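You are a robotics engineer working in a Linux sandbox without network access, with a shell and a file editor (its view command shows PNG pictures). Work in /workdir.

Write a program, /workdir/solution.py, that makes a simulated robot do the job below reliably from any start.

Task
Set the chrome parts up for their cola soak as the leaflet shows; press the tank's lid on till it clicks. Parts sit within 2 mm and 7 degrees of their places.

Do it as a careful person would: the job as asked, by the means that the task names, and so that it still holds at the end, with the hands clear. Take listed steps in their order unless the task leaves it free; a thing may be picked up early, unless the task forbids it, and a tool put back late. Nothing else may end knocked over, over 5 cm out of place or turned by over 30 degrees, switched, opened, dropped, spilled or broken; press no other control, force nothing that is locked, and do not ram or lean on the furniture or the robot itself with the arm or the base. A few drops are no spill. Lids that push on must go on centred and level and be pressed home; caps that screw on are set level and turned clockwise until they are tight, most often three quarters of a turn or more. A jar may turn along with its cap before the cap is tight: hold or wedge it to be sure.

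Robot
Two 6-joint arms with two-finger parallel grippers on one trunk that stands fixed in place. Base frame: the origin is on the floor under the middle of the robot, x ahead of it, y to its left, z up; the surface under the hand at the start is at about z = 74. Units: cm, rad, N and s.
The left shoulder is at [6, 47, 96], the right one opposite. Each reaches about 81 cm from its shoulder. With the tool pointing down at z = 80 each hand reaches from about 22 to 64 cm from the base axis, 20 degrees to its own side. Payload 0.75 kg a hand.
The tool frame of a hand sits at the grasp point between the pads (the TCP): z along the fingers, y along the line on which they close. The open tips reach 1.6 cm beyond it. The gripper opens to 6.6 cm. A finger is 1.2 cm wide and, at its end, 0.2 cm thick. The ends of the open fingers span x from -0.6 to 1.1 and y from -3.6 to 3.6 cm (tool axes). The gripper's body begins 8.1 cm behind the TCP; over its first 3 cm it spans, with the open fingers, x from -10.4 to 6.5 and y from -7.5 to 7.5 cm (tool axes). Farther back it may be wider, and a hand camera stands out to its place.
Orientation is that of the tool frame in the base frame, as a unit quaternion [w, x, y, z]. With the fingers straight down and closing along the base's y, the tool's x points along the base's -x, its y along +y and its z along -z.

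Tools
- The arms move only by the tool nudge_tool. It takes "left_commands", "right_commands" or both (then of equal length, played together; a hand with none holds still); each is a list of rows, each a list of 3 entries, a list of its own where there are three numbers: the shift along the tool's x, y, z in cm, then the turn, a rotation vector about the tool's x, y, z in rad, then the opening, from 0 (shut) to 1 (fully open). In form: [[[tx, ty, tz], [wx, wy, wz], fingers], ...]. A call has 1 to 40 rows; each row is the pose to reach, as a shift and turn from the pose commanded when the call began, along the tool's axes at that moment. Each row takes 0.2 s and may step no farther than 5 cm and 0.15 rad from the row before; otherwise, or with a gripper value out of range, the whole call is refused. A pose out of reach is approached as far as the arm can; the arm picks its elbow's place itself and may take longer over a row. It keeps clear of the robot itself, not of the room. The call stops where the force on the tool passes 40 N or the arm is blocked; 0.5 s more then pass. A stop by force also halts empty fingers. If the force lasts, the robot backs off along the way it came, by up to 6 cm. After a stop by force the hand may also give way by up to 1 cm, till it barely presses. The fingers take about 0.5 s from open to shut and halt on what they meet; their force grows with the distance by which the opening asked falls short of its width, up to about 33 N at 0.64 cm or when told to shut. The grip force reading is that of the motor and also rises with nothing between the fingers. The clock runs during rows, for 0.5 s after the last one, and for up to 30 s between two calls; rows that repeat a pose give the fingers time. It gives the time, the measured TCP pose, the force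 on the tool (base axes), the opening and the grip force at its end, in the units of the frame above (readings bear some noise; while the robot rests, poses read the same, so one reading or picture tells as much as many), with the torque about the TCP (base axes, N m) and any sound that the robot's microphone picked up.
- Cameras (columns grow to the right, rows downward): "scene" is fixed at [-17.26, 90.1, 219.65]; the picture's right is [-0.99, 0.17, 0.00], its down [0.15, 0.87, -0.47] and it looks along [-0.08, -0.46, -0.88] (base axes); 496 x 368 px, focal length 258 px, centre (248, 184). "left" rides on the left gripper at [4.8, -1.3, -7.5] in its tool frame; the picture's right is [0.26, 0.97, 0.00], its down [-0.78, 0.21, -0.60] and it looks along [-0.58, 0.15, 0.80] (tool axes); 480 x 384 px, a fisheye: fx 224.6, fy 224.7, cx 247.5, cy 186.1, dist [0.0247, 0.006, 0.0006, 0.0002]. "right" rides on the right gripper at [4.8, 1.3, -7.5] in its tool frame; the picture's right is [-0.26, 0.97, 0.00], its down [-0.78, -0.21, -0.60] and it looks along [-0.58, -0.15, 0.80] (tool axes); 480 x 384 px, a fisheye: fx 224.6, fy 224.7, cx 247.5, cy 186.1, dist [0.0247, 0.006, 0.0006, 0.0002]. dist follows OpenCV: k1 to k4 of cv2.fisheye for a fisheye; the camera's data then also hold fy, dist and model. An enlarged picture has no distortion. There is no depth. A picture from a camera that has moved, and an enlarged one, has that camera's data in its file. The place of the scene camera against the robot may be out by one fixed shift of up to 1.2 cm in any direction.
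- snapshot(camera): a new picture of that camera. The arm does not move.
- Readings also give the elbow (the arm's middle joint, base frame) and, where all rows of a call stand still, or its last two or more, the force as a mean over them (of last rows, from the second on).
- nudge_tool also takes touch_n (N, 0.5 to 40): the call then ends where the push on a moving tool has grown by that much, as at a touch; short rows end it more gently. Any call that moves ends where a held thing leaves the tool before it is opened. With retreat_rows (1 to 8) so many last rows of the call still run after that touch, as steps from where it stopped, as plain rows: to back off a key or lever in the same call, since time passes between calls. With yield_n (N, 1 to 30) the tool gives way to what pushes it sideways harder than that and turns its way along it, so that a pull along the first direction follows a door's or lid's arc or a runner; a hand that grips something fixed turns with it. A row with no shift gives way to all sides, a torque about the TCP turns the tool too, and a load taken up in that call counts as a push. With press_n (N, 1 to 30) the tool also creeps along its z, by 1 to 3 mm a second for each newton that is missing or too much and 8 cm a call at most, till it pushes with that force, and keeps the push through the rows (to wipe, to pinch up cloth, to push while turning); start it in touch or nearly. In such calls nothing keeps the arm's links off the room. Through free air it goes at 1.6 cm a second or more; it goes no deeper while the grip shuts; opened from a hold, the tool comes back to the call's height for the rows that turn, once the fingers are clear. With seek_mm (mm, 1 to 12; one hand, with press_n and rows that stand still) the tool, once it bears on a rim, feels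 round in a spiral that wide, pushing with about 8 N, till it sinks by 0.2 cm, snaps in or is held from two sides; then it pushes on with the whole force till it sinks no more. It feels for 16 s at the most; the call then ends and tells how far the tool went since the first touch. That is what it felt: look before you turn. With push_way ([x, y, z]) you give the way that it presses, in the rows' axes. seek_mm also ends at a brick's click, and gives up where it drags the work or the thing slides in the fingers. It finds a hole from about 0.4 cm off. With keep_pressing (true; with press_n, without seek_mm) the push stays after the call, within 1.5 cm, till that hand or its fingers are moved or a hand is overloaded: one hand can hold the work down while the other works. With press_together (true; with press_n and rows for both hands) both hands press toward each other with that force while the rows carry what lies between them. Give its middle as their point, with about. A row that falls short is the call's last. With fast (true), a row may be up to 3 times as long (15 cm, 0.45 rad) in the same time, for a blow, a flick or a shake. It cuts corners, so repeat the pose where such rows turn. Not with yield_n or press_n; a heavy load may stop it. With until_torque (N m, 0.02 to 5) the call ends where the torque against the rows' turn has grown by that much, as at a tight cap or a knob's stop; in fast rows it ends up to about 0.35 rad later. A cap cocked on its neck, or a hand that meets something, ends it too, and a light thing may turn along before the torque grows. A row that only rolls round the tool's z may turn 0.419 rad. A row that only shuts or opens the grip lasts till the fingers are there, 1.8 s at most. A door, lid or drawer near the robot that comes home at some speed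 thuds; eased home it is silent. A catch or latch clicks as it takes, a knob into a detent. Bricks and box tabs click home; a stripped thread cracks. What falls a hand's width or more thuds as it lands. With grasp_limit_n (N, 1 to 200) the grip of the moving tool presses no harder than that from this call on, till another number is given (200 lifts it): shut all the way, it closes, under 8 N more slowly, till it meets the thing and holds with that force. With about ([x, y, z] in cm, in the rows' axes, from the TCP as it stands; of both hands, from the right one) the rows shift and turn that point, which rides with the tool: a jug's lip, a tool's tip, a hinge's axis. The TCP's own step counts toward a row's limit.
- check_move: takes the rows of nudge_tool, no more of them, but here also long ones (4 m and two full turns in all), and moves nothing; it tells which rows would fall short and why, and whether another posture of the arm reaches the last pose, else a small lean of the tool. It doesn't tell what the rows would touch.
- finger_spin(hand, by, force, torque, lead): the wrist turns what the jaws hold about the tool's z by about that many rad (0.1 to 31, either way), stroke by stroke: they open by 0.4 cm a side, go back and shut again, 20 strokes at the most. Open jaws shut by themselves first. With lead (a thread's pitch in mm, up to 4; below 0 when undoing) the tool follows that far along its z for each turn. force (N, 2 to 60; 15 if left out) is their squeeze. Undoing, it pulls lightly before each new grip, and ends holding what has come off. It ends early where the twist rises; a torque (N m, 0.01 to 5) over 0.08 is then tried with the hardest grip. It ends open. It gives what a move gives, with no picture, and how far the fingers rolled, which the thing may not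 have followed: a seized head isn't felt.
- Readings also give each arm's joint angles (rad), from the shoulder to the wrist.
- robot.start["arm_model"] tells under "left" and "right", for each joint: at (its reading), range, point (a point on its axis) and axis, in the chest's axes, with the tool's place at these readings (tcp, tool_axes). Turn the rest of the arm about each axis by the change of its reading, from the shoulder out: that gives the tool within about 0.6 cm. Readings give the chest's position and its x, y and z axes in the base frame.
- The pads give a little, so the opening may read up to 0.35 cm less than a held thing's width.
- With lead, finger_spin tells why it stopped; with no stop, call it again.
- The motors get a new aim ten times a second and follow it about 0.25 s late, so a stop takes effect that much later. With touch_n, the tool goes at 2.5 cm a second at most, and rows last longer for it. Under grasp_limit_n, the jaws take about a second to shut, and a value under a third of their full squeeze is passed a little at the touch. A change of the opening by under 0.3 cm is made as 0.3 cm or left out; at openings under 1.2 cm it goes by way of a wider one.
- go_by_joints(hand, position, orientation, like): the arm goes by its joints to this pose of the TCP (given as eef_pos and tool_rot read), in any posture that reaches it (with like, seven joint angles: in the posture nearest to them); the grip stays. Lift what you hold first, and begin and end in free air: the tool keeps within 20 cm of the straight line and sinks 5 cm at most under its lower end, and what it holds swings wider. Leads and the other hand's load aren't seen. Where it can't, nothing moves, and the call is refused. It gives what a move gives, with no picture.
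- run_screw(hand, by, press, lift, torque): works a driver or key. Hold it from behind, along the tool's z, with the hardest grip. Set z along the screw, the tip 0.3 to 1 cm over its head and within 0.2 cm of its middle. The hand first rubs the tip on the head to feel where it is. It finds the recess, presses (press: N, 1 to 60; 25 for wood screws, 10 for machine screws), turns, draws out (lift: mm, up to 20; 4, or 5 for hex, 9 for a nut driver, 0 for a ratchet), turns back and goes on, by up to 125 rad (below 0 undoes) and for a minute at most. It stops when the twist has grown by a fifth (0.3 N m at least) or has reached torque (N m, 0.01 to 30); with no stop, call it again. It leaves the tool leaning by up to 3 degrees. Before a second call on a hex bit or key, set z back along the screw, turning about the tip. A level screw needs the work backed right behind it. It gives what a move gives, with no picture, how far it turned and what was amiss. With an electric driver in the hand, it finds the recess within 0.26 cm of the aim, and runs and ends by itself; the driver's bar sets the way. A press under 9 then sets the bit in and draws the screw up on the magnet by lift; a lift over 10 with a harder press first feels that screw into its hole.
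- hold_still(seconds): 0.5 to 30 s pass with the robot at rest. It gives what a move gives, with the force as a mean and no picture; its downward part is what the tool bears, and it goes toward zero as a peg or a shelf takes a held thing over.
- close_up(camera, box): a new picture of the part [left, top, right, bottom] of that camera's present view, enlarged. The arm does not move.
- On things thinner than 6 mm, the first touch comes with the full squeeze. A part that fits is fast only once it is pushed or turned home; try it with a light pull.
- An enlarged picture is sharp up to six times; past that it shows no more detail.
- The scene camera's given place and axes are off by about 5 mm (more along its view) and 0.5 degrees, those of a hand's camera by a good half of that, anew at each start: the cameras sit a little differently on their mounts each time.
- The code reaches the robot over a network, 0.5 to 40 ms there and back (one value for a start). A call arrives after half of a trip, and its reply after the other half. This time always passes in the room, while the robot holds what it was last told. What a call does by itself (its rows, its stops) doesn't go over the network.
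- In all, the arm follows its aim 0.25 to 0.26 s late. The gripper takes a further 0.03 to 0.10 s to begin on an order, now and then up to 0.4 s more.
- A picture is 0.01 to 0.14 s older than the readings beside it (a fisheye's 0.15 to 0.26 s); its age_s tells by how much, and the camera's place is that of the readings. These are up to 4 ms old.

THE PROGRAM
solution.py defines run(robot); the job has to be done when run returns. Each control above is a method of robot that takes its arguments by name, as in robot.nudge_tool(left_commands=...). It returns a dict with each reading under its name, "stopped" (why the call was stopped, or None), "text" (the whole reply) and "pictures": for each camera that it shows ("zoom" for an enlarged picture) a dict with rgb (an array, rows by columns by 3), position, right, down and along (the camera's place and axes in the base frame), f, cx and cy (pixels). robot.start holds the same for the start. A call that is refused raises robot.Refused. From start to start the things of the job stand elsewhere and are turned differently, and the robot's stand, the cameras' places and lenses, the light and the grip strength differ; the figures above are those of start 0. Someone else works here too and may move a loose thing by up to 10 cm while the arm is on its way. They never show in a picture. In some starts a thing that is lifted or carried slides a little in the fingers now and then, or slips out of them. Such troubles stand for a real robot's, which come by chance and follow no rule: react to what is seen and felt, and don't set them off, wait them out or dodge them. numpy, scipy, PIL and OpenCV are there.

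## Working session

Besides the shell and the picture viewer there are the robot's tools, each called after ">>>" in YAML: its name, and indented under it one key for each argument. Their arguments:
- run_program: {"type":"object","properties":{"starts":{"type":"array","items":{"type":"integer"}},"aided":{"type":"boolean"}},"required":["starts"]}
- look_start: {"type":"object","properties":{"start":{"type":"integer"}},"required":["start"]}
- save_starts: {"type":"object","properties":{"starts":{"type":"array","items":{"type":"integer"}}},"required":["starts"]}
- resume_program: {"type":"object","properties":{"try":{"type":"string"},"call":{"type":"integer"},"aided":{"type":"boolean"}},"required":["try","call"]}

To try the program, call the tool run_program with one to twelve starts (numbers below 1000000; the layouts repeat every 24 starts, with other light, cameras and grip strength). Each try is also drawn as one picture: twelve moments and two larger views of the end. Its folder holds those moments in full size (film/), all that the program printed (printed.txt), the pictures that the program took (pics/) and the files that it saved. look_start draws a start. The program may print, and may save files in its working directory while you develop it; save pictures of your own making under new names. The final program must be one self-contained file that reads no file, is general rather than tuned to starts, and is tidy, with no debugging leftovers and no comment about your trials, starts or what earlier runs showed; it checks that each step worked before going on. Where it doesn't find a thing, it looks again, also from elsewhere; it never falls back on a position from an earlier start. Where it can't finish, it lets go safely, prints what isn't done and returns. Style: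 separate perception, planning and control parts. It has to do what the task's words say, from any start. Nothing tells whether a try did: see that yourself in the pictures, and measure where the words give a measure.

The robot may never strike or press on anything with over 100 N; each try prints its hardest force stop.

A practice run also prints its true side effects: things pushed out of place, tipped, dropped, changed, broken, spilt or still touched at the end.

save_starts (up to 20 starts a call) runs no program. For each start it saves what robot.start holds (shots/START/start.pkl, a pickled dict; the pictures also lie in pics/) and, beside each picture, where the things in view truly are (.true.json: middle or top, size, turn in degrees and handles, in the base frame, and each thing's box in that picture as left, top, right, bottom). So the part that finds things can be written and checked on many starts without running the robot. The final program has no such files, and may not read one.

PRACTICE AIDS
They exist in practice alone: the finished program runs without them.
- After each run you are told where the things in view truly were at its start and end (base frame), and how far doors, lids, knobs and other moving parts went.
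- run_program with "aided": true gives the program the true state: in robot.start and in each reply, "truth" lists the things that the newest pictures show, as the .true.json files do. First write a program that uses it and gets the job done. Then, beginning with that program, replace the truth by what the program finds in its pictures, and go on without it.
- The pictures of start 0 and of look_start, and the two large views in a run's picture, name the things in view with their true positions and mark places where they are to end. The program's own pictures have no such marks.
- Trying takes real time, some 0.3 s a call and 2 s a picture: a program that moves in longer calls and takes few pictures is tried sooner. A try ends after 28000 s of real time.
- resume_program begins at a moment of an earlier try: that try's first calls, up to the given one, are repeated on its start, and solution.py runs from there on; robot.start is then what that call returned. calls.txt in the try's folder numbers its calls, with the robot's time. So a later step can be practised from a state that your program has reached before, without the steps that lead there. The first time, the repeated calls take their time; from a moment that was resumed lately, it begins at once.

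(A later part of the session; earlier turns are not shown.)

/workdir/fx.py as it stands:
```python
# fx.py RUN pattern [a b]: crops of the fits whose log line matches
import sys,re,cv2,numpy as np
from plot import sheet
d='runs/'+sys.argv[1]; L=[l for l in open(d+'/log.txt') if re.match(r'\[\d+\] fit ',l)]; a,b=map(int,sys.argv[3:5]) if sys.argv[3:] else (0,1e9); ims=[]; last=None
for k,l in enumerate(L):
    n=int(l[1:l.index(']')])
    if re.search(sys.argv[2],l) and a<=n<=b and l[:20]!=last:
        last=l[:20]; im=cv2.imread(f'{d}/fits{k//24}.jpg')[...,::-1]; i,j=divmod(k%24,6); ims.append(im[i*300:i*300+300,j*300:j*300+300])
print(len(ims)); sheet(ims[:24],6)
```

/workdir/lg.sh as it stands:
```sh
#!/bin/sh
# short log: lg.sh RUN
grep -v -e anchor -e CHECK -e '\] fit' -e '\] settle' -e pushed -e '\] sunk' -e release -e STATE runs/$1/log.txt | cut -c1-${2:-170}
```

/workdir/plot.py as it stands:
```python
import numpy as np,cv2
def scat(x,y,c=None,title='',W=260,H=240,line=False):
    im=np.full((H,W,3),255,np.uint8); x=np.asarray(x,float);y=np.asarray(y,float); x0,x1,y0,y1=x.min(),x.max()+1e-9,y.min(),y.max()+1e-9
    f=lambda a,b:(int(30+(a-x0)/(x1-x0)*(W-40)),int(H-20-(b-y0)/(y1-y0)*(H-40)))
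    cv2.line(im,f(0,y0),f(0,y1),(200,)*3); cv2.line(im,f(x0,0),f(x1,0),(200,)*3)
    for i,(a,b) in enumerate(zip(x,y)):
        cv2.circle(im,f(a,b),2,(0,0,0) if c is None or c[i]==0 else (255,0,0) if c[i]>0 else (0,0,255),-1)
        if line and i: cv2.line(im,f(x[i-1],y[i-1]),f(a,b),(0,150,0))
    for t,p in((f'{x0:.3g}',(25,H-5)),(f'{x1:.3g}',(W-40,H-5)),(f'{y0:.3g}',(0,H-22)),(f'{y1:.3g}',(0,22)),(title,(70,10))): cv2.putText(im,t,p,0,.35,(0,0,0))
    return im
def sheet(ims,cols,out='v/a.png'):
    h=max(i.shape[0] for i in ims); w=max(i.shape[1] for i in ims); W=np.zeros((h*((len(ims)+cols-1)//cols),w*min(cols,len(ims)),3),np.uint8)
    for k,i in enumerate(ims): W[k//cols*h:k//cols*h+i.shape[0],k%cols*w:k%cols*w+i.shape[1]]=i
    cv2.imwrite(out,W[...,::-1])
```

>>> run_program:
  starts: [2,3,4,6,7,8,12,22]

```text
start 2: the program ran to its end; ended at 999 s after 989 calls; force stops 0; side effects: none; picture: runs/026_start2/film.png
truly, at the start (base frame, cm): yellow soak rack middle [61.8, 17.7, 76.9], turned 178.0 degrees; large chrome rim middle [41.0, 27.3, 75.5], turned 54.0 degrees; large chrome rim middle [45.1, 6.3, 75.5], turned 105.0 degrees; large chrome grille middle [50.3, 22.8, 76.1], turned 93.0 degrees; long chrome bumper middle [35.8, 4.6, 75.8], turned -141.0 degrees; small red funnel middle [35.1, -4.9, 76.5], turned 63.0 degrees; blue tank lid middle [60.9, -29.5, 76.0], turned 72.0 degrees; wooden funnel stand middle [45.3, -25.5, 75.6], turned -90.0 degrees; glass soak tank middle [57.8, -4.0, 77.7], turned -90.0 degrees; shipping label middle [45.5, -48.0, 81.5], turned -90.0 degrees
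truly, at the end (base frame, cm): yellow soak rack middle [45.0, 3.5, 77.4], turned -81.0 degrees; large chrome rim middle [44.3, 8.1, 76.4], turned -9.0 degrees; large chrome rim middle [45.8, -1.2, 76.4], turned 81.0 degrees; large chrome grille middle [48.6, 4.0, 77.0], turned -81.0 degrees; long chrome bumper middle [41.5, 2.8, 77.2], turned 100.0 degrees; small red funnel middle [45.1, 3.5, 83.5], turned 74.0 degrees; blue tank lid middle [45.1, 3.4, 81.4], turned 100.0 degrees; shipping label middle [45.5, -48.0, 81.5], turned -90.0 degrees; wooden funnel stand middle [45.3, -25.5, 75.6], turned -90.0 degrees; label feeder middle [48.1, -48.0, 77.7], turned -90.0 degrees; teal club t-shirt middle [50.4, 49.1, 78.1], its own corners (two of the hem, then the upper outer ends) [[36.9, 53.5, 74.2], [50.5, 50.9, 74.1], [41.9, 41.5, 74.3], [43.5, 57.0, 74.1]], the middle of its top edge [64.4, 48.2, 74.9], 13% lying open; brown carton left wall middle [28.0, -64.0, 74.8], turned to 2.0 degrees (shut 90.0, open 0.0); brown carton left bottom flap middle [19.5, -64.0, 74.8], turned to 0.0 degrees (shut 90.0, open 0.0); brown carton left top flap middle [36.5, -64.0, 74.8], turned to 0.0 degrees (shut 90.0, open 0.0); brown carton middle [28.0, -67.5, 74.2], turned -90.0 degrees; blue rim set box middle [48.0, -62.5, 75.5], turned -90.0 degrees
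truly, parts that move: brown carton left wall turns from 90 (shut) to 0 (open) degrees: 2 at the start, 2 to 2 on the way, 2 at the end; brown carton left bottom flap turns from 90 (shut) to 0 (open) degrees: 0 at the start, 0 to 0 on the way, 0 at the end; brown carton left top flap turns from 90 (shut) to 0 (open) degrees: 0 at the start, 0 to 0 on the way, 0 at the end; brown carton front bottom flap turns from 90 (shut) to 0 (open) degrees: 0 at the start, 0 to 0 on the way, 0 at the end; brown carton front top flap turns from 90 (shut) to 0 (open) degrees: 0 at the start, 0 to 0 on the way, 0 at the end
Trouble: the grille does not go into its place
Trouble: the lid did not click

start 3: the program crashed; ended at 67 s after 46 calls; force stops 0; side effects: none; picture: runs/026_start3/film.png
truly, at the start (base frame, cm): yellow soak rack middle [58.1, 18.5, 76.9], turned 92.0 degrees; large chrome rim middle [60.9, 31.0, 75.5], turned 119.0 degrees; large chrome rim middle [47.7, 27.6, 75.5], turned -166.0 degrees; large chrome grille middle [45.6, -10.8, 76.1], turned 104.0 degrees; long chrome bumper middle [39.3, -14.0, 75.9], turned -92.0 degrees; small red funnel middle [37.9, 9.8, 77.1], turned -51.0 degrees; blue tank lid middle [61.1, -24.8, 76.0], turned 93.0 degrees; wooden funnel stand middle [45.3, -20.5, 75.6], turned -90.0 degrees; shipping label middle [45.5, -43.0, 81.5], turned -90.0 degrees; glass soak tank middle [57.8, 1.0, 77.7], turned -90.0 degrees; label feeder middle [48.1, -43.0, 77.7], turned -90.0 degrees
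truly, at the end (base frame, cm): yellow soak rack middle [58.1, 18.5, 76.9], turned 92.0 degrees; large chrome rim middle [60.9, 31.0, 75.5], turned 119.0 degrees; large chrome rim middle [47.7, 27.6, 75.5], turned -166.0 degrees; large chrome grille middle [45.6, -10.8, 76.1], turned 104.0 degrees; long chrome bumper middle [39.3, -14.0, 75.9], turned -92.0 degrees; small red funnel middle [37.9, 9.8, 77.1], turned -51.0 degrees; blue tank lid middle [61.1, -24.8, 76.0], turned 93.0 degrees; shipping label middle [45.5, -43.0, 81.5], turned -90.0 degrees; label feeder middle [48.1, -43.0, 77.7], turned -90.0 degrees; brown carton left wall middle [28.0, -59.0, 74.8], turned to 2.0 degrees (shut 90.0, open 0.0); wooden funnel stand middle [45.3, -20.5, 75.6], turned -90.0 degrees; brown carton left bottom flap middle [19.5, -59.0, 74.8], turned to 0.0 degrees (shut 90.0, open 0.0); brown carton left top flap middle [36.5, -59.0, 74.8], turned to 0.0 degrees (shut 90.0, open 0.0); brown carton middle [28.0, -62.5, 74.2], turned -90.0 degrees; teal club t-shirt middle [50.5, 54.1, 78.1], its own corners (two of the hem, then the upper outer ends) [[36.9, 58.5, 74.2], [50.5, 55.9, 74.1], [41.9, 46.4, 74.3], [43.5, 62.0, 74.1]], the middle of its top edge [64.4, 53.2, 74.9], 13% lying open; brown carton front bottom flap middle [19.1, -62.5, 74.2], turned to 0.0 degrees (shut 90.0, open 0.0)
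truly, parts that move: brown carton left wall turns from 90 (shut) to 0 (open) degrees: 2 at the start, 2 to 2 on the way, 2 at the end; brown carton left bottom flap turns from 90 (shut) to 0 (open) degrees: 0 at the start, 0 to 0 on the way, 0 at the end; brown carton left top flap turns from 90 (shut) to 0 (open) degrees: 0 at the start, 0 to 0 on the way, 0 at the end; brown carton front bottom flap turns from 90 (shut) to 0 (open) degrees: 0 at the start, 0 to 0 on the way, 0 at the end; brown carton front top flap turns from 90 (shut) to 0 (open) degrees: 0 at the start, 0 to 0 on the way, 0 at the end

  File "<frozen runpy>", line 203, in _run_module_as_main
  File "<frozen runpy>", line 88, in _run_code
  File "solution.py", line 2248, in run
    try: (restore(robot) if CK else Job(robot)).run()
         ~~~~~~~~~~~~~~~~~~~~~~~~~~~~~~~~~~~~~~~~~~^^
  File "solution.py", line 2111, in run
    self.next_step()
    ~~~~~~~~~~~~~~^^
  File "solution.py", line 2235, in next_step
    else: _ns(self)
          ~~~^^^^^^
  File "solution.py", line 2078, in next_step
    self.take_stock()
    ~~~~~~~~~~~~~~~^^
  File "solution.py", line 2244, in take_stock
    checkpoint(self,self.eyes.robot); _ts(self); log('STOCK',' '.join('%s(%.1f %.1f %.1f %.0f/%.0f)'%(t.kind.name[-3:],*t.middle,yaw_of(t.T)/DEG,tilt_of(t.T)/DEG) for t in self.room.things))
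                                      ~~~^^^^^^
  File "solution.py", line 2171, in f
    log(n,*[getattr(getattr(x,'kind',0),'name',None) or getattr(x,'side',None) or ('%s %s %.1f tilt %.0f'%(x.arm.side,x.thing.kind.name,x.cost,180-tilt_of(x.poses[0]@x.grip.T)/DEG) if isinstance(x,Plan) else '') for x in a]); r=g(self,*a,**k); t=show(self,a,r)
                                                                                                                                                                                                                                    ~^^^^^^^^^^^^^
  File "solution.py", line 1976, in take_stock
    found = detect(views, room.board, self.missing(), room.things, refuted)
  File "solution.py", line 885, in detect
    found = {kind: candidates(overhead, board, kind, known + things, refuted) for kind in set(chrome)}
                   ~~~~~~~~~~^^^^^^^^^^^^^^^^^^^^^^^^^^^^^^^^^^^^^^^^^^^^^^^^
  File "solution.py", line 868, in candidates
    fit = fit_in_survey(overhead.views, board, kind, board.rested(kind.body, T))
  File "solution.py", line 858, in fit_in_survey
    fit.quality *= min(1, chrome_share(views, kind.shape, fit.T) / 0.7)
                          ~~~~~~~~~~~~^^^^^^^^^^^^^^^^^^^^^^^^^^
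  File "solution.py", line 840, in chrome_share
    colours = np.vstack([sample(view.rgb, view.project(points)[:, None])[in_sight(view, points), 0] for view in views])
                         ~~~~~~^^^^^^^^^^^^^^^^^^^^^^^^^^^^^^^^^^^^^^^^^
  File "solution.py", line 530, in sample
    flat = uv.reshape(len(uv), -1, 2)
ValueError: cannot reshape array of size 0 into shape (0,newaxis,2)

start 4: the program ran to its end; ended at 1991 s after 1435 calls; force stops 0; side effects: none; picture: runs/026_start4/film.png
truly, at the start (base frame, cm): yellow soak rack middle [59.3, 23.5, 76.9], turned -90.0 degrees; large chrome rim middle [50.7, 35.1, 75.5], turned -15.0 degrees; large chrome rim middle [42.4, 20.4, 75.5], turned 116.0 degrees; large chrome grille middle [41.6, 13.6, 76.1], turned 14.0 degrees; long chrome bumper middle [35.9, -2.2, 75.8], turned -153.0 degrees; small red funnel middle [36.6, -16.3, 76.5], turned 47.0 degrees; blue tank lid middle [58.0, -24.4, 76.0], turned -4.0 degrees; wooden funnel stand middle [45.3, -20.5, 75.6], turned -90.0 degrees; shipping label middle [45.5, -43.0, 81.5], turned -90.0 degrees; glass soak tank middle [57.8, 1.0, 77.7], turned -90.0 degrees; label feeder middle [48.1, -43.0, 77.7], turned -90.0 degrees
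truly, at the end (base frame, cm): yellow soak rack middle [44.9, 4.8, 77.4], turned -86.0 degrees; large chrome rim middle [45.2, 0.1, 76.4], turned 82.0 degrees; large chrome rim middle [44.6, 9.5, 76.4], turned 46.0 degrees; large chrome grille middle [48.5, 5.0, 77.0], turned -86.0 degrees; long chrome bumper middle [41.3, 4.5, 77.2], turned 94.0 degrees; small red funnel middle [36.6, -16.3, 76.5], turned 47.0 degrees; blue tank lid middle [58.0, -24.4, 76.0], turned -4.0 degrees; shipping label middle [45.5, -43.0, 81.5], turned -90.0 degrees; label feeder middle [48.1, -43.0, 77.7], turned -90.0 degrees; brown carton left wall middle [28.0, -59.0, 74.8], turned to 2.0 degrees (shut 90.0, open 0.0); wooden funnel stand middle [45.3, -20.5, 75.6], turned -90.0 degrees; brown carton left bottom flap middle [19.5, -59.0, 74.8], turned to 0.0 degrees (shut 90.0, open 0.0); brown carton left top flap middle [36.5, -59.0, 74.8], turned to 0.0 degrees (shut 90.0, open 0.0); teal club t-shirt middle [50.5, 54.1, 78.1], its own corners (two of the hem, then the upper outer ends) [[36.9, 58.5, 74.2], [50.5, 55.9, 74.1], [41.9, 46.4, 74.3], [43.5, 62.0, 74.1]], the middle of its top edge [64.4, 53.2, 74.9], 13% lying open; brown carton middle [28.0, -62.5, 74.2], turned -90.0 degrees; brown carton front bottom flap middle [19.1, -62.5, 74.2], turned to 0.0 degrees (shut 90.0, open 0.0)
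truly, parts that move: brown carton left wall turns from 90 (shut) to 0 (open) degrees: 2 at the start, 2 to 2 on the way, 2 at the end; brown carton left bottom flap turns from 90 (shut) to 0 (open) degrees: 0 at the start, 0 to 0 on the way, 0 at the end; brown carton left top flap turns from 90 (shut) to 0 (open) degrees: 0 at the start, 0 to 0 on the way, 0 at the end; brown carton front bottom flap turns from 90 (shut) to 0 (open) degrees: 0 at the start, 0 to 0 on the way, 0 at the end; brown carton front top flap turns from 90 (shut) to 0 (open) degrees: 0 at the start, 0 to 0 on the way, 0 at the end; brown carton back top flap turns from 90 (shut) to 0 (open) degrees: 0 at the start, 0 to 0 on the way, 0 at the end
Trouble: the left arm was stopped on its way: stopped in row 16 (left hand): the held thing left the tool; the commanded pose is now the measured one
Trouble: no hand can bring the bumper to its place
Trouble: the lid is not to be seen
Trouble: the lid is not to be seen
Trouble: the lid is not to be seen
Trouble: the lid is not to be seen
Trouble: the lid is not to be seen
Not done: the lid onto the tank
Not done: the funnel into the lid's neck

start 6: the program ran to its end; ended at 2344 s after 2607 calls; force stops 0; side effects: none; picture: runs/026_start6/film.png
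truly, at the start (base frame, cm): yellow soak rack middle [59.3, 23.5, 76.9], turned -90.0 degrees; large chrome rim middle [42.9, 28.2, 75.5], turned -135.0 degrees; large chrome rim middle [46.9, 5.7, 75.5], turned -151.0 degrees; large chrome grille middle [31.4, -2.0, 75.5], turned -108.0 degrees; long chrome bumper middle [41.2, -4.9, 75.9], turned 149.0 degrees; small red funnel middle [37.1, -23.7, 76.5], turned -119.0 degrees; blue tank lid middle [59.8, -22.5, 76.0], turned -90.0 degrees; wooden funnel stand middle [45.3, -20.5, 75.6], turned -90.0 degrees; glass soak tank middle [57.8, 1.0, 77.7], turned -90.0 degrees; shipping label middle [45.5, -43.0, 81.5], turned -90.0 degrees; label feeder middle [48.1, -43.0, 77.7], turned -90.0 degrees; green project board middle [64.8, 1.0, 74.3], turned -90.0 degrees
truly, at the end (base frame, cm): yellow soak rack middle [44.8, 4.7, 77.4], turned -101.0 degrees; large chrome rim middle [45.7, 9.3, 76.4], turned 110.0 degrees; large chrome rim middle [43.9, 0.1, 76.4], turned 174.0 degrees; large chrome grille middle [48.3, 4.0, 77.0], turned -101.0 degrees; long chrome bumper middle [43.6, -10.0, 75.9], turned 150.0 degrees; small red funnel middle [37.1, -23.7, 76.5], turned -119.0 degrees; blue tank lid middle [59.8, -22.5, 76.0], turned -90.0 degrees; shipping label middle [45.5, -43.0, 81.5], turned -90.0 degrees; label feeder middle [48.1, -43.0, 77.7], turned -90.0 degrees; wooden funnel stand middle [45.3, -20.5, 75.6], turned -90.0 degrees; brown carton left wall middle [28.0, -59.0, 74.8], turned to 2.0 degrees (shut 90.0, open 0.0); brown carton left bottom flap middle [19.5, -59.0, 74.8], turned to 0.0 degrees (shut 90.0, open 0.0); brown carton left top flap middle [36.5, -59.0, 74.8], turned to 0.0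 degrees (shut 90.0, open 0.0); teal club t-shirt middle [50.5, 54.1, 78.1], its own corners (two of the hem, then the upper outer ends) [[36.9, 58.5, 74.2], [50.5, 55.9, 74.1], [41.9, 46.4, 74.3], [43.5, 62.0, 74.1]], the middle of its top edge [64.4, 53.2, 74.9], 13% lying open; brown carton middle [28.0, -62.5, 74.2], turned -90.0 degrees; brown carton front bottom flap middle [19.1, -62.5, 74.2], turned to 0.0 degrees (shut 90.0, open 0.0)
truly, parts that move: brown carton left wall turns from 90 (shut) to 0 (open) degrees: 2 at the start, 2 to 2 on the way, 2 at the end; brown carton left bottom flap turns from 90 (shut) to 0 (open) degrees: 0 at the start, 0 to 0 on the way, 0 at the end; brown carton left top flap turns from 90 (shut) to 0 (open) degrees: 0 at the start, 0 to 0 on the way, 0 at the end; brown carton front bottom flap turns from 90 (shut) to 0 (open) degrees: 0 at the start, 0 to 0 on the way, 0 at the end; brown carton front top flap turns from 90 (shut) to 0 (open) degrees: 0 at the start, 0 to 0 on the way, 0 at the end
Trouble: the right arm was stopped on its way: stopped in row 2 (right hand): the held thing left the tool; the commanded pose is now the measured one
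Not done: the bumper into the long slot
Not done: the lid onto the tank
Not done: the funnel into the lid's neck

start 7: the program ran to its end; ended at 2280 s after 2571 calls; force stops 0; side effects: none; picture: runs/026_start7/film.png
truly, at the start (base frame, cm): yellow soak rack middle [59.3, 23.5, 76.9], turned -90.0 degrees; large chrome rim middle [49.7, 28.3, 75.5], turned 21.0 degrees; large chrome rim middle [62.8, 12.7, 75.5], turned 5.0 degrees; large chrome grille middle [30.2, 22.5, 75.5], turned -90.0 degrees; long chrome bumper middle [44.3, -8.9, 75.9], turned -166.0 degrees; small red funnel middle [38.3, 0.4, 77.1], turned -80.0 degrees; blue tank lid middle [58.5, -22.5, 76.0], turned 1.0 degrees; wooden funnel stand middle [45.3, -20.5, 75.6], turned -90.0 degrees; glass soak tank middle [57.8, 1.0, 77.7], turned -90.0 degrees; shipping label middle [45.5, -43.0, 81.5], turned -90.0 degrees; label feeder middle [48.1, -43.0, 77.7], turned -90.0 degrees; green project board middle [64.8, 1.0, 74.3], turned -90.0 degrees
truly, at the end (base frame, cm): yellow soak rack middle [45.0, 6.0, 77.4], turned -99.0 degrees; large chrome rim middle [45.7, 10.6, 76.4], turned -44.0 degrees; large chrome rim middle [44.2, 1.3, 76.4], turned -65.0 degrees; large chrome grille middle [48.6, 5.4, 77.0], turned 81.0 degrees; long chrome bumper middle [45.2, -10.0, 75.9], turned -180.0 degrees; small red funnel middle [41.1, 22.5, 77.1], turned 146.0 degrees; blue tank lid middle [58.5, -22.5, 76.0], turned 1.0 degrees; shipping label middle [45.5, -43.0, 81.5], turned -90.0 degrees; label feeder middle [48.1, -43.0, 77.7], turned -90.0 degrees; brown carton left wall middle [28.0, -59.0, 74.8], turned to 2.0 degrees (shut 90.0, open 0.0);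 wooden funnel stand middle [45.3, -20.5, 75.6], turned -90.0 degrees; brown carton left bottom flap middle [19.5, -59.0, 74.8], turned to 0.0 degrees (shut 90.0, open 0.0); brown carton left top flap middle [36.5, -59.0, 74.8], turned to 0.0 degrees (shut 90.0, open 0.0); brown carton middle [28.0, -62.5, 74.2], turned -90.0 degrees; teal club t-shirt middle [50.4, 54.1, 78.1], its own corners (two of the hem, then the upper outer ends) [[36.9, 58.5, 74.2], [50.5, 55.9, 74.1], [41.9, 46.5, 74.3], [43.5, 62.0, 74.1]], the middle of its top edge [64.4, 53.2, 74.9], 13% lying open; brown carton front bottom flap middle [19.1, -62.5, 74.2], turned to 0.0 degrees (shut 90.0, open 0.0)
truly, parts that move: brown carton left wall turns from 90 (shut) to 0 (open) degrees: 2 at the start, 2 to 2 on the way, 2 at the end; brown carton left bottom flap turns from 90 (shut) to 0 (open) degrees: 0 at the start, 0 to 0 on the way, 0 at the end; brown carton left top flap turns from 90 (shut) to 0 (open) degrees: 0 at the start, 0 to 0 on the way, 0 at the end; brown carton front bottom flap turns from 90 (shut) to 0 (open) degrees: 0 at the start, 0 to 0 on the way, 0 at the end; brown carton front top flap turns from 90 (shut) to 0 (open) degrees: 0 at the start, 0 to 0 on the way, 0 at the end
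Not done: the bumper into the long slot
Not done: the lid onto the tank
Not done: the funnel into the lid's neck

start 8: the program ran to its end; ended at 726 s after 689 calls; force stops 0; side effects: none; picture: runs/026_start8/film.png
truly, at the start (base frame, cm): yellow soak rack middle [35.4, 12.3, 76.7], turned 94.0 degrees; large chrome rim middle [40.0, 28.2, 75.5], turned 76.0 degrees; large chrome rim middle [61.5, 14.4, 75.5], turned 45.0 degrees; large chrome grille middle [43.2, -4.4, 76.1], turned -77.0 degrees; long chrome bumper middle [38.2, -10.9, 75.9], turned 104.0 degrees; small red funnel middle [36.8, -24.9, 76.5], turned 156.0 degrees; blue tank lid middle [61.0, -23.3, 76.0], turned 179.0 degrees; wooden funnel stand middle [45.3, -25.5, 75.6], turned -90.0 degrees; glass soak tank middle [57.8, -4.0, 77.7], turned -90.0 degrees; shipping label middle [45.5, -48.0, 81.5], turned -90.0 degrees
truly, at the end (base frame, cm): yellow soak rack middle [44.7, -6.7, 77.4], turned -79.0 degrees; large chrome rim middle [43.8, -2.1, 76.4], turned 30.0 degrees; large chrome rim middle [45.6, -11.3, 76.4], turned -101.0 degrees; large chrome grille middle [48.2, -6.0, 77.0], turned -79.0 degrees; long chrome bumper middle [41.2, -7.4, 76.8], turned -79.0 degrees; small red funnel middle [44.8, -6.7, 83.5], turned 32.0 degrees; blue tank lid middle [44.7, -6.7, 81.4], turned -80.0 degrees; shipping label middle [45.5, -48.0, 81.5], turned -90.0 degrees; wooden funnel stand middle [45.3, -25.5, 75.6], turned -90.0 degrees; label feeder middle [48.1, -48.0, 77.7], turned -90.0 degrees; teal club t-shirt middle [50.5, 49.1, 78.1], its own corners (two of the hem, then the upper outer ends) [[36.9, 53.5, 74.2], [50.5, 50.9, 74.1], [41.9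, 41.4, 74.3], [43.5, 57.0, 74.1]], the middle of its top edge [64.4, 48.2, 74.9], 13% lying open; brown carton left wall middle [28.0, -64.0, 74.8], turned to 2.0 degrees (shut 90.0, open 0.0); brown carton left bottom flap middle [19.5, -64.0, 74.8], turned to 0.0 degrees (shut 90.0, open 0.0); brown carton left top flap middle [36.5, -64.0, 74.8], turned to 0.0 degrees (shut 90.0, open 0.0); brown carton middle [28.0, -67.5, 74.2], turned -90.0 degrees; brown carton front bottom flap middle [19.1, -67.5, 74.2], turned to 0.0 degrees (shut 90.0, open 0.0)
truly, parts that move: brown carton left wall turns from 90 (shut) to 0 (open) degrees: 2 at the start, 2 to 2 on the way, 2 at the end; brown carton left bottom flap turns from 90 (shut) to 0 (open) degrees: 0 at the start, 0 to 0 on the way, 0 at the end; brown carton left top flap turns from 90 (shut) to 0 (open) degrees: 0 at the start, 0 to 0 on the way, 0 at the end; brown carton front bottom flap turns from 90 (shut) to 0 (open) degrees: 0 at the start, 0 to 0 on the way, 0 at the end; brown carton front top flap turns from 90 (shut) to 0 (open) degrees: 0 at the start, 0 to 0 on the way, 0 at the end

start 12: the program ran to its end; ended at 1125 s after 1046 calls; force stops 0; side effects: none; picture: runs/026_start12/film.png
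truly, at the start (base frame, cm): yellow soak rack middle [59.3, 13.5, 76.9], turned -90.0 degrees; large chrome rim middle [46.2, 27.5, 75.4], turned 26.0 degrees; large chrome rim middle [30.7, 16.1, 74.9], turned -44.0 degrees; large chrome grille middle [45.4, 10.5, 76.1], turned -130.0 degrees; long chrome bumper middle [35.6, 4.0, 75.8], turned 179.0 degrees; small red funnel middle [35.4, -10.7, 75.6], turned 27.0 degrees; blue tank lid middle [59.8, -32.5, 76.0], turned -90.0 degrees; wooden funnel stand middle [45.3, -30.5, 75.6], turned -90.0 degrees; glass soak tank middle [57.8, -9.0, 77.7], turned -90.0 degrees; teal club t-shirt middle [50.5, 44.1, 78.1], its own corners (two of the hem, then the upper outer ends) [[36.9, 48.5, 74.2], [50.5, 45.9, 74.1], [41.9, 36.4, 74.3], [43.5, 52.0, 74.1]], the middle of its top edge [64.4, 43.2, 74.9], 13% lying open
truly, at the end (base frame, cm): yellow soak rack middle [45.4, 0.7, 77.4], turned -83.0 degrees; large chrome rim middle [44.9, 5.3, 76.4], turned -146.0 degrees; large chrome rim middle [45.9, -4.0, 76.4], turned 157.0 degrees; large chrome grille middle [49.0, 1.0, 77.0], turned 96.0 degrees; long chrome bumper middle [41.8, 0.3, 76.8], turned 96.0 degrees; small red funnel middle [45.4, 0.6, 83.5], turned 170.0 degrees; blue tank lid middle [45.4, 0.6, 81.4], turned -81.0 degrees; shipping label middle [45.5, -53.0, 81.5], turned -90.0 degrees; wooden funnel stand middle [45.3, -30.5, 75.6], turned -90.0 degrees; teal club t-shirt middle [50.5, 44.1, 78.1], its own corners (two of the hem, then the upper outer ends) [[36.9, 48.5, 74.2], [50.5, 45.9, 74.1], [41.9, 36.4, 74.3], [43.5, 52.0, 74.1]], the middle of its top edge [64.4, 43.2, 74.9], 13% lying open; label feeder middle [48.1, -53.0, 77.7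], turned -90.0 degrees; brown carton left wall middle [28.0, -69.0, 74.8], turned to 2.0 degrees (shut 90.0, open 0.0); brown carton left bottom flap middle [19.5, -69.0, 74.8], turned to 0.0 degrees (shut 90.0, open 0.0); brown carton left top flap middle [36.5, -69.0, 74.8], turned to 0.0 degrees (shut 90.0, open 0.0)
truly, parts that move: brown carton left wall turns from 90 (shut) to 0 (open) degrees: 2 at the start, 2 to 2 on the way, 2 at the end; brown carton left bottom flap turns from 90 (shut) to 0 (open) degrees: 0 at the start, 0 to 0 on the way, 0 at the end; brown carton left top flap turns from 90 (shut) to 0 (open) degrees: 0 at the start, 0 to 0 on the way, 0 at the end; brown carton front top flap turns from 90 (shut) to 0 (open) degrees: 0 at the start, 0 to 0 on the way, 0 at the end
Trouble: the bumper does not go into its place
Trouble: the bumper does not go into its place
Trouble: the left arm was stopped on its way: stopped in row 16 (left hand): the held thing left the tool; the commanded pose is now the measured one

start 22: the program ran to its end; ended at 599 s after 622 calls; force stops 0; side effects: none; picture: runs/026_start22/film.png
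truly, at the start (base frame, cm): yellow soak rack middle [60.0, 25.0, 76.9], turned -78.0 degrees; large chrome rim middle [48.5, 37.5, 75.5], turned 163.0 degrees; large chrome rim middle [46.3, 21.4, 75.5], turned 22.0 degrees; large chrome grille middle [33.2, 19.3, 75.5], turned 137.0 degrees; long chrome bumper middle [42.5, 3.9, 75.9], turned 58.0 degrees; small red funnel middle [35.4, -11.0, 75.6], turned -76.0 degrees; blue tank lid middle [59.8, -17.5, 76.0], turned -90.0 degrees; wooden funnel stand middle [45.3, -15.5, 75.6], turned -90.0 degrees; shipping label middle [45.5, -38.0, 81.5], turned -90.0 degrees; label feeder middle [48.1, -38.0, 77.7], turned -90.0 degrees; glass soak tank middle [57.8, 6.0, 77.7], turned -90.0 degrees; green project board middle [64.8, 6.0, 74.3], turned -90.0 degrees
truly, at the end (base frame, cm): yellow soak rack middle [44.9, 4.4, 77.4], turned -86.0 degrees; large chrome rim middle [45.2, -0.3, 76.4], turned -73.0 degrees; large chrome rim middle [44.6, 9.1, 76.4], turned -23.0 degrees; large chrome grille middle [48.5, 4.6, 77.0], turned -87.0 degrees; long chrome bumper middle [41.4, 4.1, 76.8], turned -87.0 degrees; small red funnel middle [45.0, 4.5, 83.5], turned 95.0 degrees; blue tank lid middle [45.0, 4.5, 81.4], turned -86.0 degrees; shipping label middle [45.5, -38.0, 81.5], turned -90.0 degrees; brown carton left wall middle [28.0, -54.0, 74.8], turned to 2.0 degrees (shut 90.0, open 0.0); label feeder middle [48.1, -38.0, 77.7], turned -90.0 degrees; brown carton left bottom flap middle [19.5, -54.0, 74.8], turned to 0.0 degrees (shut 90.0, open 0.0); brown carton left top flap middle [36.5, -54.0, 74.8], turned to 0.0 degrees (shut 90.0, open 0.0); brown carton middle [28.0, -57.5, 74.2], turned -90.0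 degrees; brown carton front bottom flap middle [19.1, -57.5, 74.2], turned to 0.0 degrees (shut 90.0, open 0.0); brown carton front top flap middle [36.9, -57.5, 74.2], turned to 0.0 degrees (shut 90.0, open 0.0); blue rim set box middle [48.0, -52.5, 75.5], turned -90.0 degrees
truly, parts that move: brown carton left wall turns from 90 (shut) to 0 (open) degrees: 2 at the start, 2 to 2 on the way, 2 at the end; brown carton left bottom flap turns from 90 (shut) to 0 (open) degrees: 0 at the start, 0 to 0 on the way, 0 at the end; brown carton left top flap turns from 90 (shut) to 0 (open) degrees: 0 at the start, 0 to 0 on the way, 0 at the end; brown carton front bottom flap turns from 90 (shut) to 0 (open) degrees: 0 at the start, 0 to 0 on the way, 0 at the end; brown carton front top flap turns from 90 (shut) to 0 (open) degrees: 0 at the start, 0 to 0 on the way, 0 at the end
```

```bash
cd /workdir
./lg.sh 026_start2 150 | tail -32; grep -n -A14 'insert.*bumper' runs/026_start2/log.txt | grep -v -e anchor -e CHECK | cut -c1-200 | head -5; python3 fx.py 026_start2 bumper
```

```text
[128] pick right tank 0.6 tilt 20
[154] pick left rack 4.4 tilt 36
[166] insert left rack rack 
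[198] pick left rim 0.7 tilt 6
[211] insert left rim rim 
[256] pick left rim 0.9 tilt 20
[268] insert left rim rim 
[308] pick left grille 0.5 tilt 13
[320] insert left grille grille 
[450] put_away left grille
[462] take_stock
[508] STOCK ack(44.5 3.3 77.4 -79/0) lid(60.3 -29.4 76.0 72/0) nel(34.6 -4.7 76.6 -0/3) ank(44.7 3.5 77.6 -80/0) and(44.7 -25.4 75.6 -0/0) rim(45.4 -1
[508] pick left grille 0.3 tilt 13
[518] insert left grille grille 
[556] pick left bumper 2.0 tilt 0
[567] insert left bumper bumper 
[603] check_load
[613] pick left rack 0.2 tilt 13
[623] insert left rack rack 
[657] pick right lid 1.9 tilt 28
[671] close_lid right lid lid
[753] pressed -0.7 2.4 4.3 p6.0 F8 | -0.8 2.5 4.0 p10.0 F12 | -0.7 2.5 3.9 p14.0 F14 | -0.8 2.7 3.9 p18.0 F18 | -0.9 2.8 3.8 p22.0 F18 | -1.0 2.8 3.7 
[753] put_away right lid
[767] take_stock
[813] STOCK ack(44.5 3.6 77.4 -80/0) lid(56.9 -14.9 76.0 60/0) nel(34.6 -4.7 76.6 -0/3) ank(44.6 3.5 77.6 -80/0) and(44.7 -25.4 75.6 -0/0) rim(45.3 -1
[813] check_load
[823] pick right lid 1.5 tilt 28
[834] close_lid right lid lid
[933] TEXT heard: snap
[933] pressed -0.2 0.5 1.6 p6.0 F6 | -0.1 0.6 1.0 p10.0 F11 | -0.1 0.7 1.0 p14.0 F15 | -0.2 0.7 0.9 p18.0 F18 | -0.2 0.7 0.8 p22.0 F20 | -0.6 0.3 -0.0
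[942] pick left funnel 0.4 tilt 15
[954] insert left funnel funnel 
287:[567] insert left bumper bumper 
289-[572] fit bumper held q0.32 seen 44 (-1.1 -0.1 -0.5 mm; 0.9 2.8 0.0 deg)
290-[572] fit bumper held q0.35 seen 44 (-0.3 -2.2 2.0 mm; 1.3 3.0 0.4 deg)
291-[573] fit rack q0.59 seen 112 (0.3 0.0 1.1 mm; 0.2 0.0 -0.1 deg)
292-[574] settle 1 0.07 (0.3 0.1 1.5 mm; 0.1 0.3 -0.2 deg)
12
```

View /workdir/v/a.png

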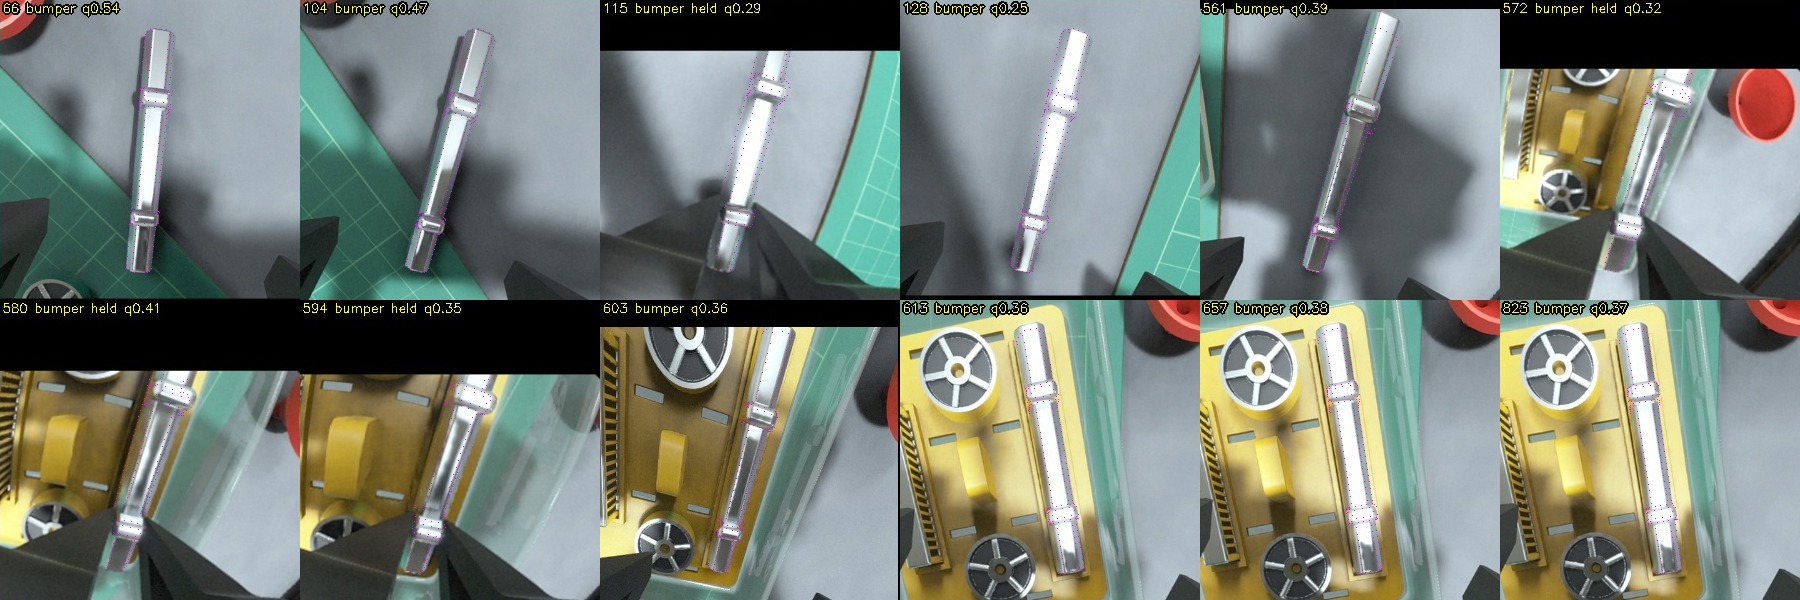

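```bash
cd /workdir; ls; wc -l src/*.py; ls runs | tail -20
```

```text
base_dev.py
build.py
c1.py
c2.py
c3.py
c4.py
c5.py
c6.py
c7.py
cal.pkl
d1.py
d2.py
d3.py
dev.py
dev_ctl.py
dev_meas.py
dev_survey.py
draw.py
e1.py
ed.py
f1.py
f2.py
f3.py
fr.py
fr2.py
fx.py
g1.py
g2.py
kin0.py
layouts.py
lg.sh
lib.py
log.txt
meas.py
mont.py
off.py
p1.py
p2.py
pics
plot.py
replay.py
runs
sel.sh
shots
smoke.py
solution.py
src
src_bak1
st.py
start0
sv.py
t1.py
t2.py
t3.py
t4.py
t5.py
t6.py
t7.py
t8.py
t_a.py
t_b.py
tune.py
v
vis0.py
   107 src/10_geometry.py
   161 src/20_shapes.py
   116 src/25_kinds.py
   129 src/30_view.py
   135 src/35_fit.py
   172 src/40_find.py
    72 src/45_detect.py
   143 src/50_kin.py
    63 src/55_calibrate.py
    70 src/60_room.py
   228 src/65_plan.py
   187 src/70_arm.py
   125 src/75_eyes.py
   221 src/80_hands.py
   194 src/90_job.py
  2123 total
016_start0
017_start0
018_start0
019_start0
020_start0
021_start0
022_start0
023_start0
024_start0
025_start1
025_start5
025_start9
026_start12
026_start2
026_start22
026_start3
026_start4
026_start6
026_start7
026_start8
```

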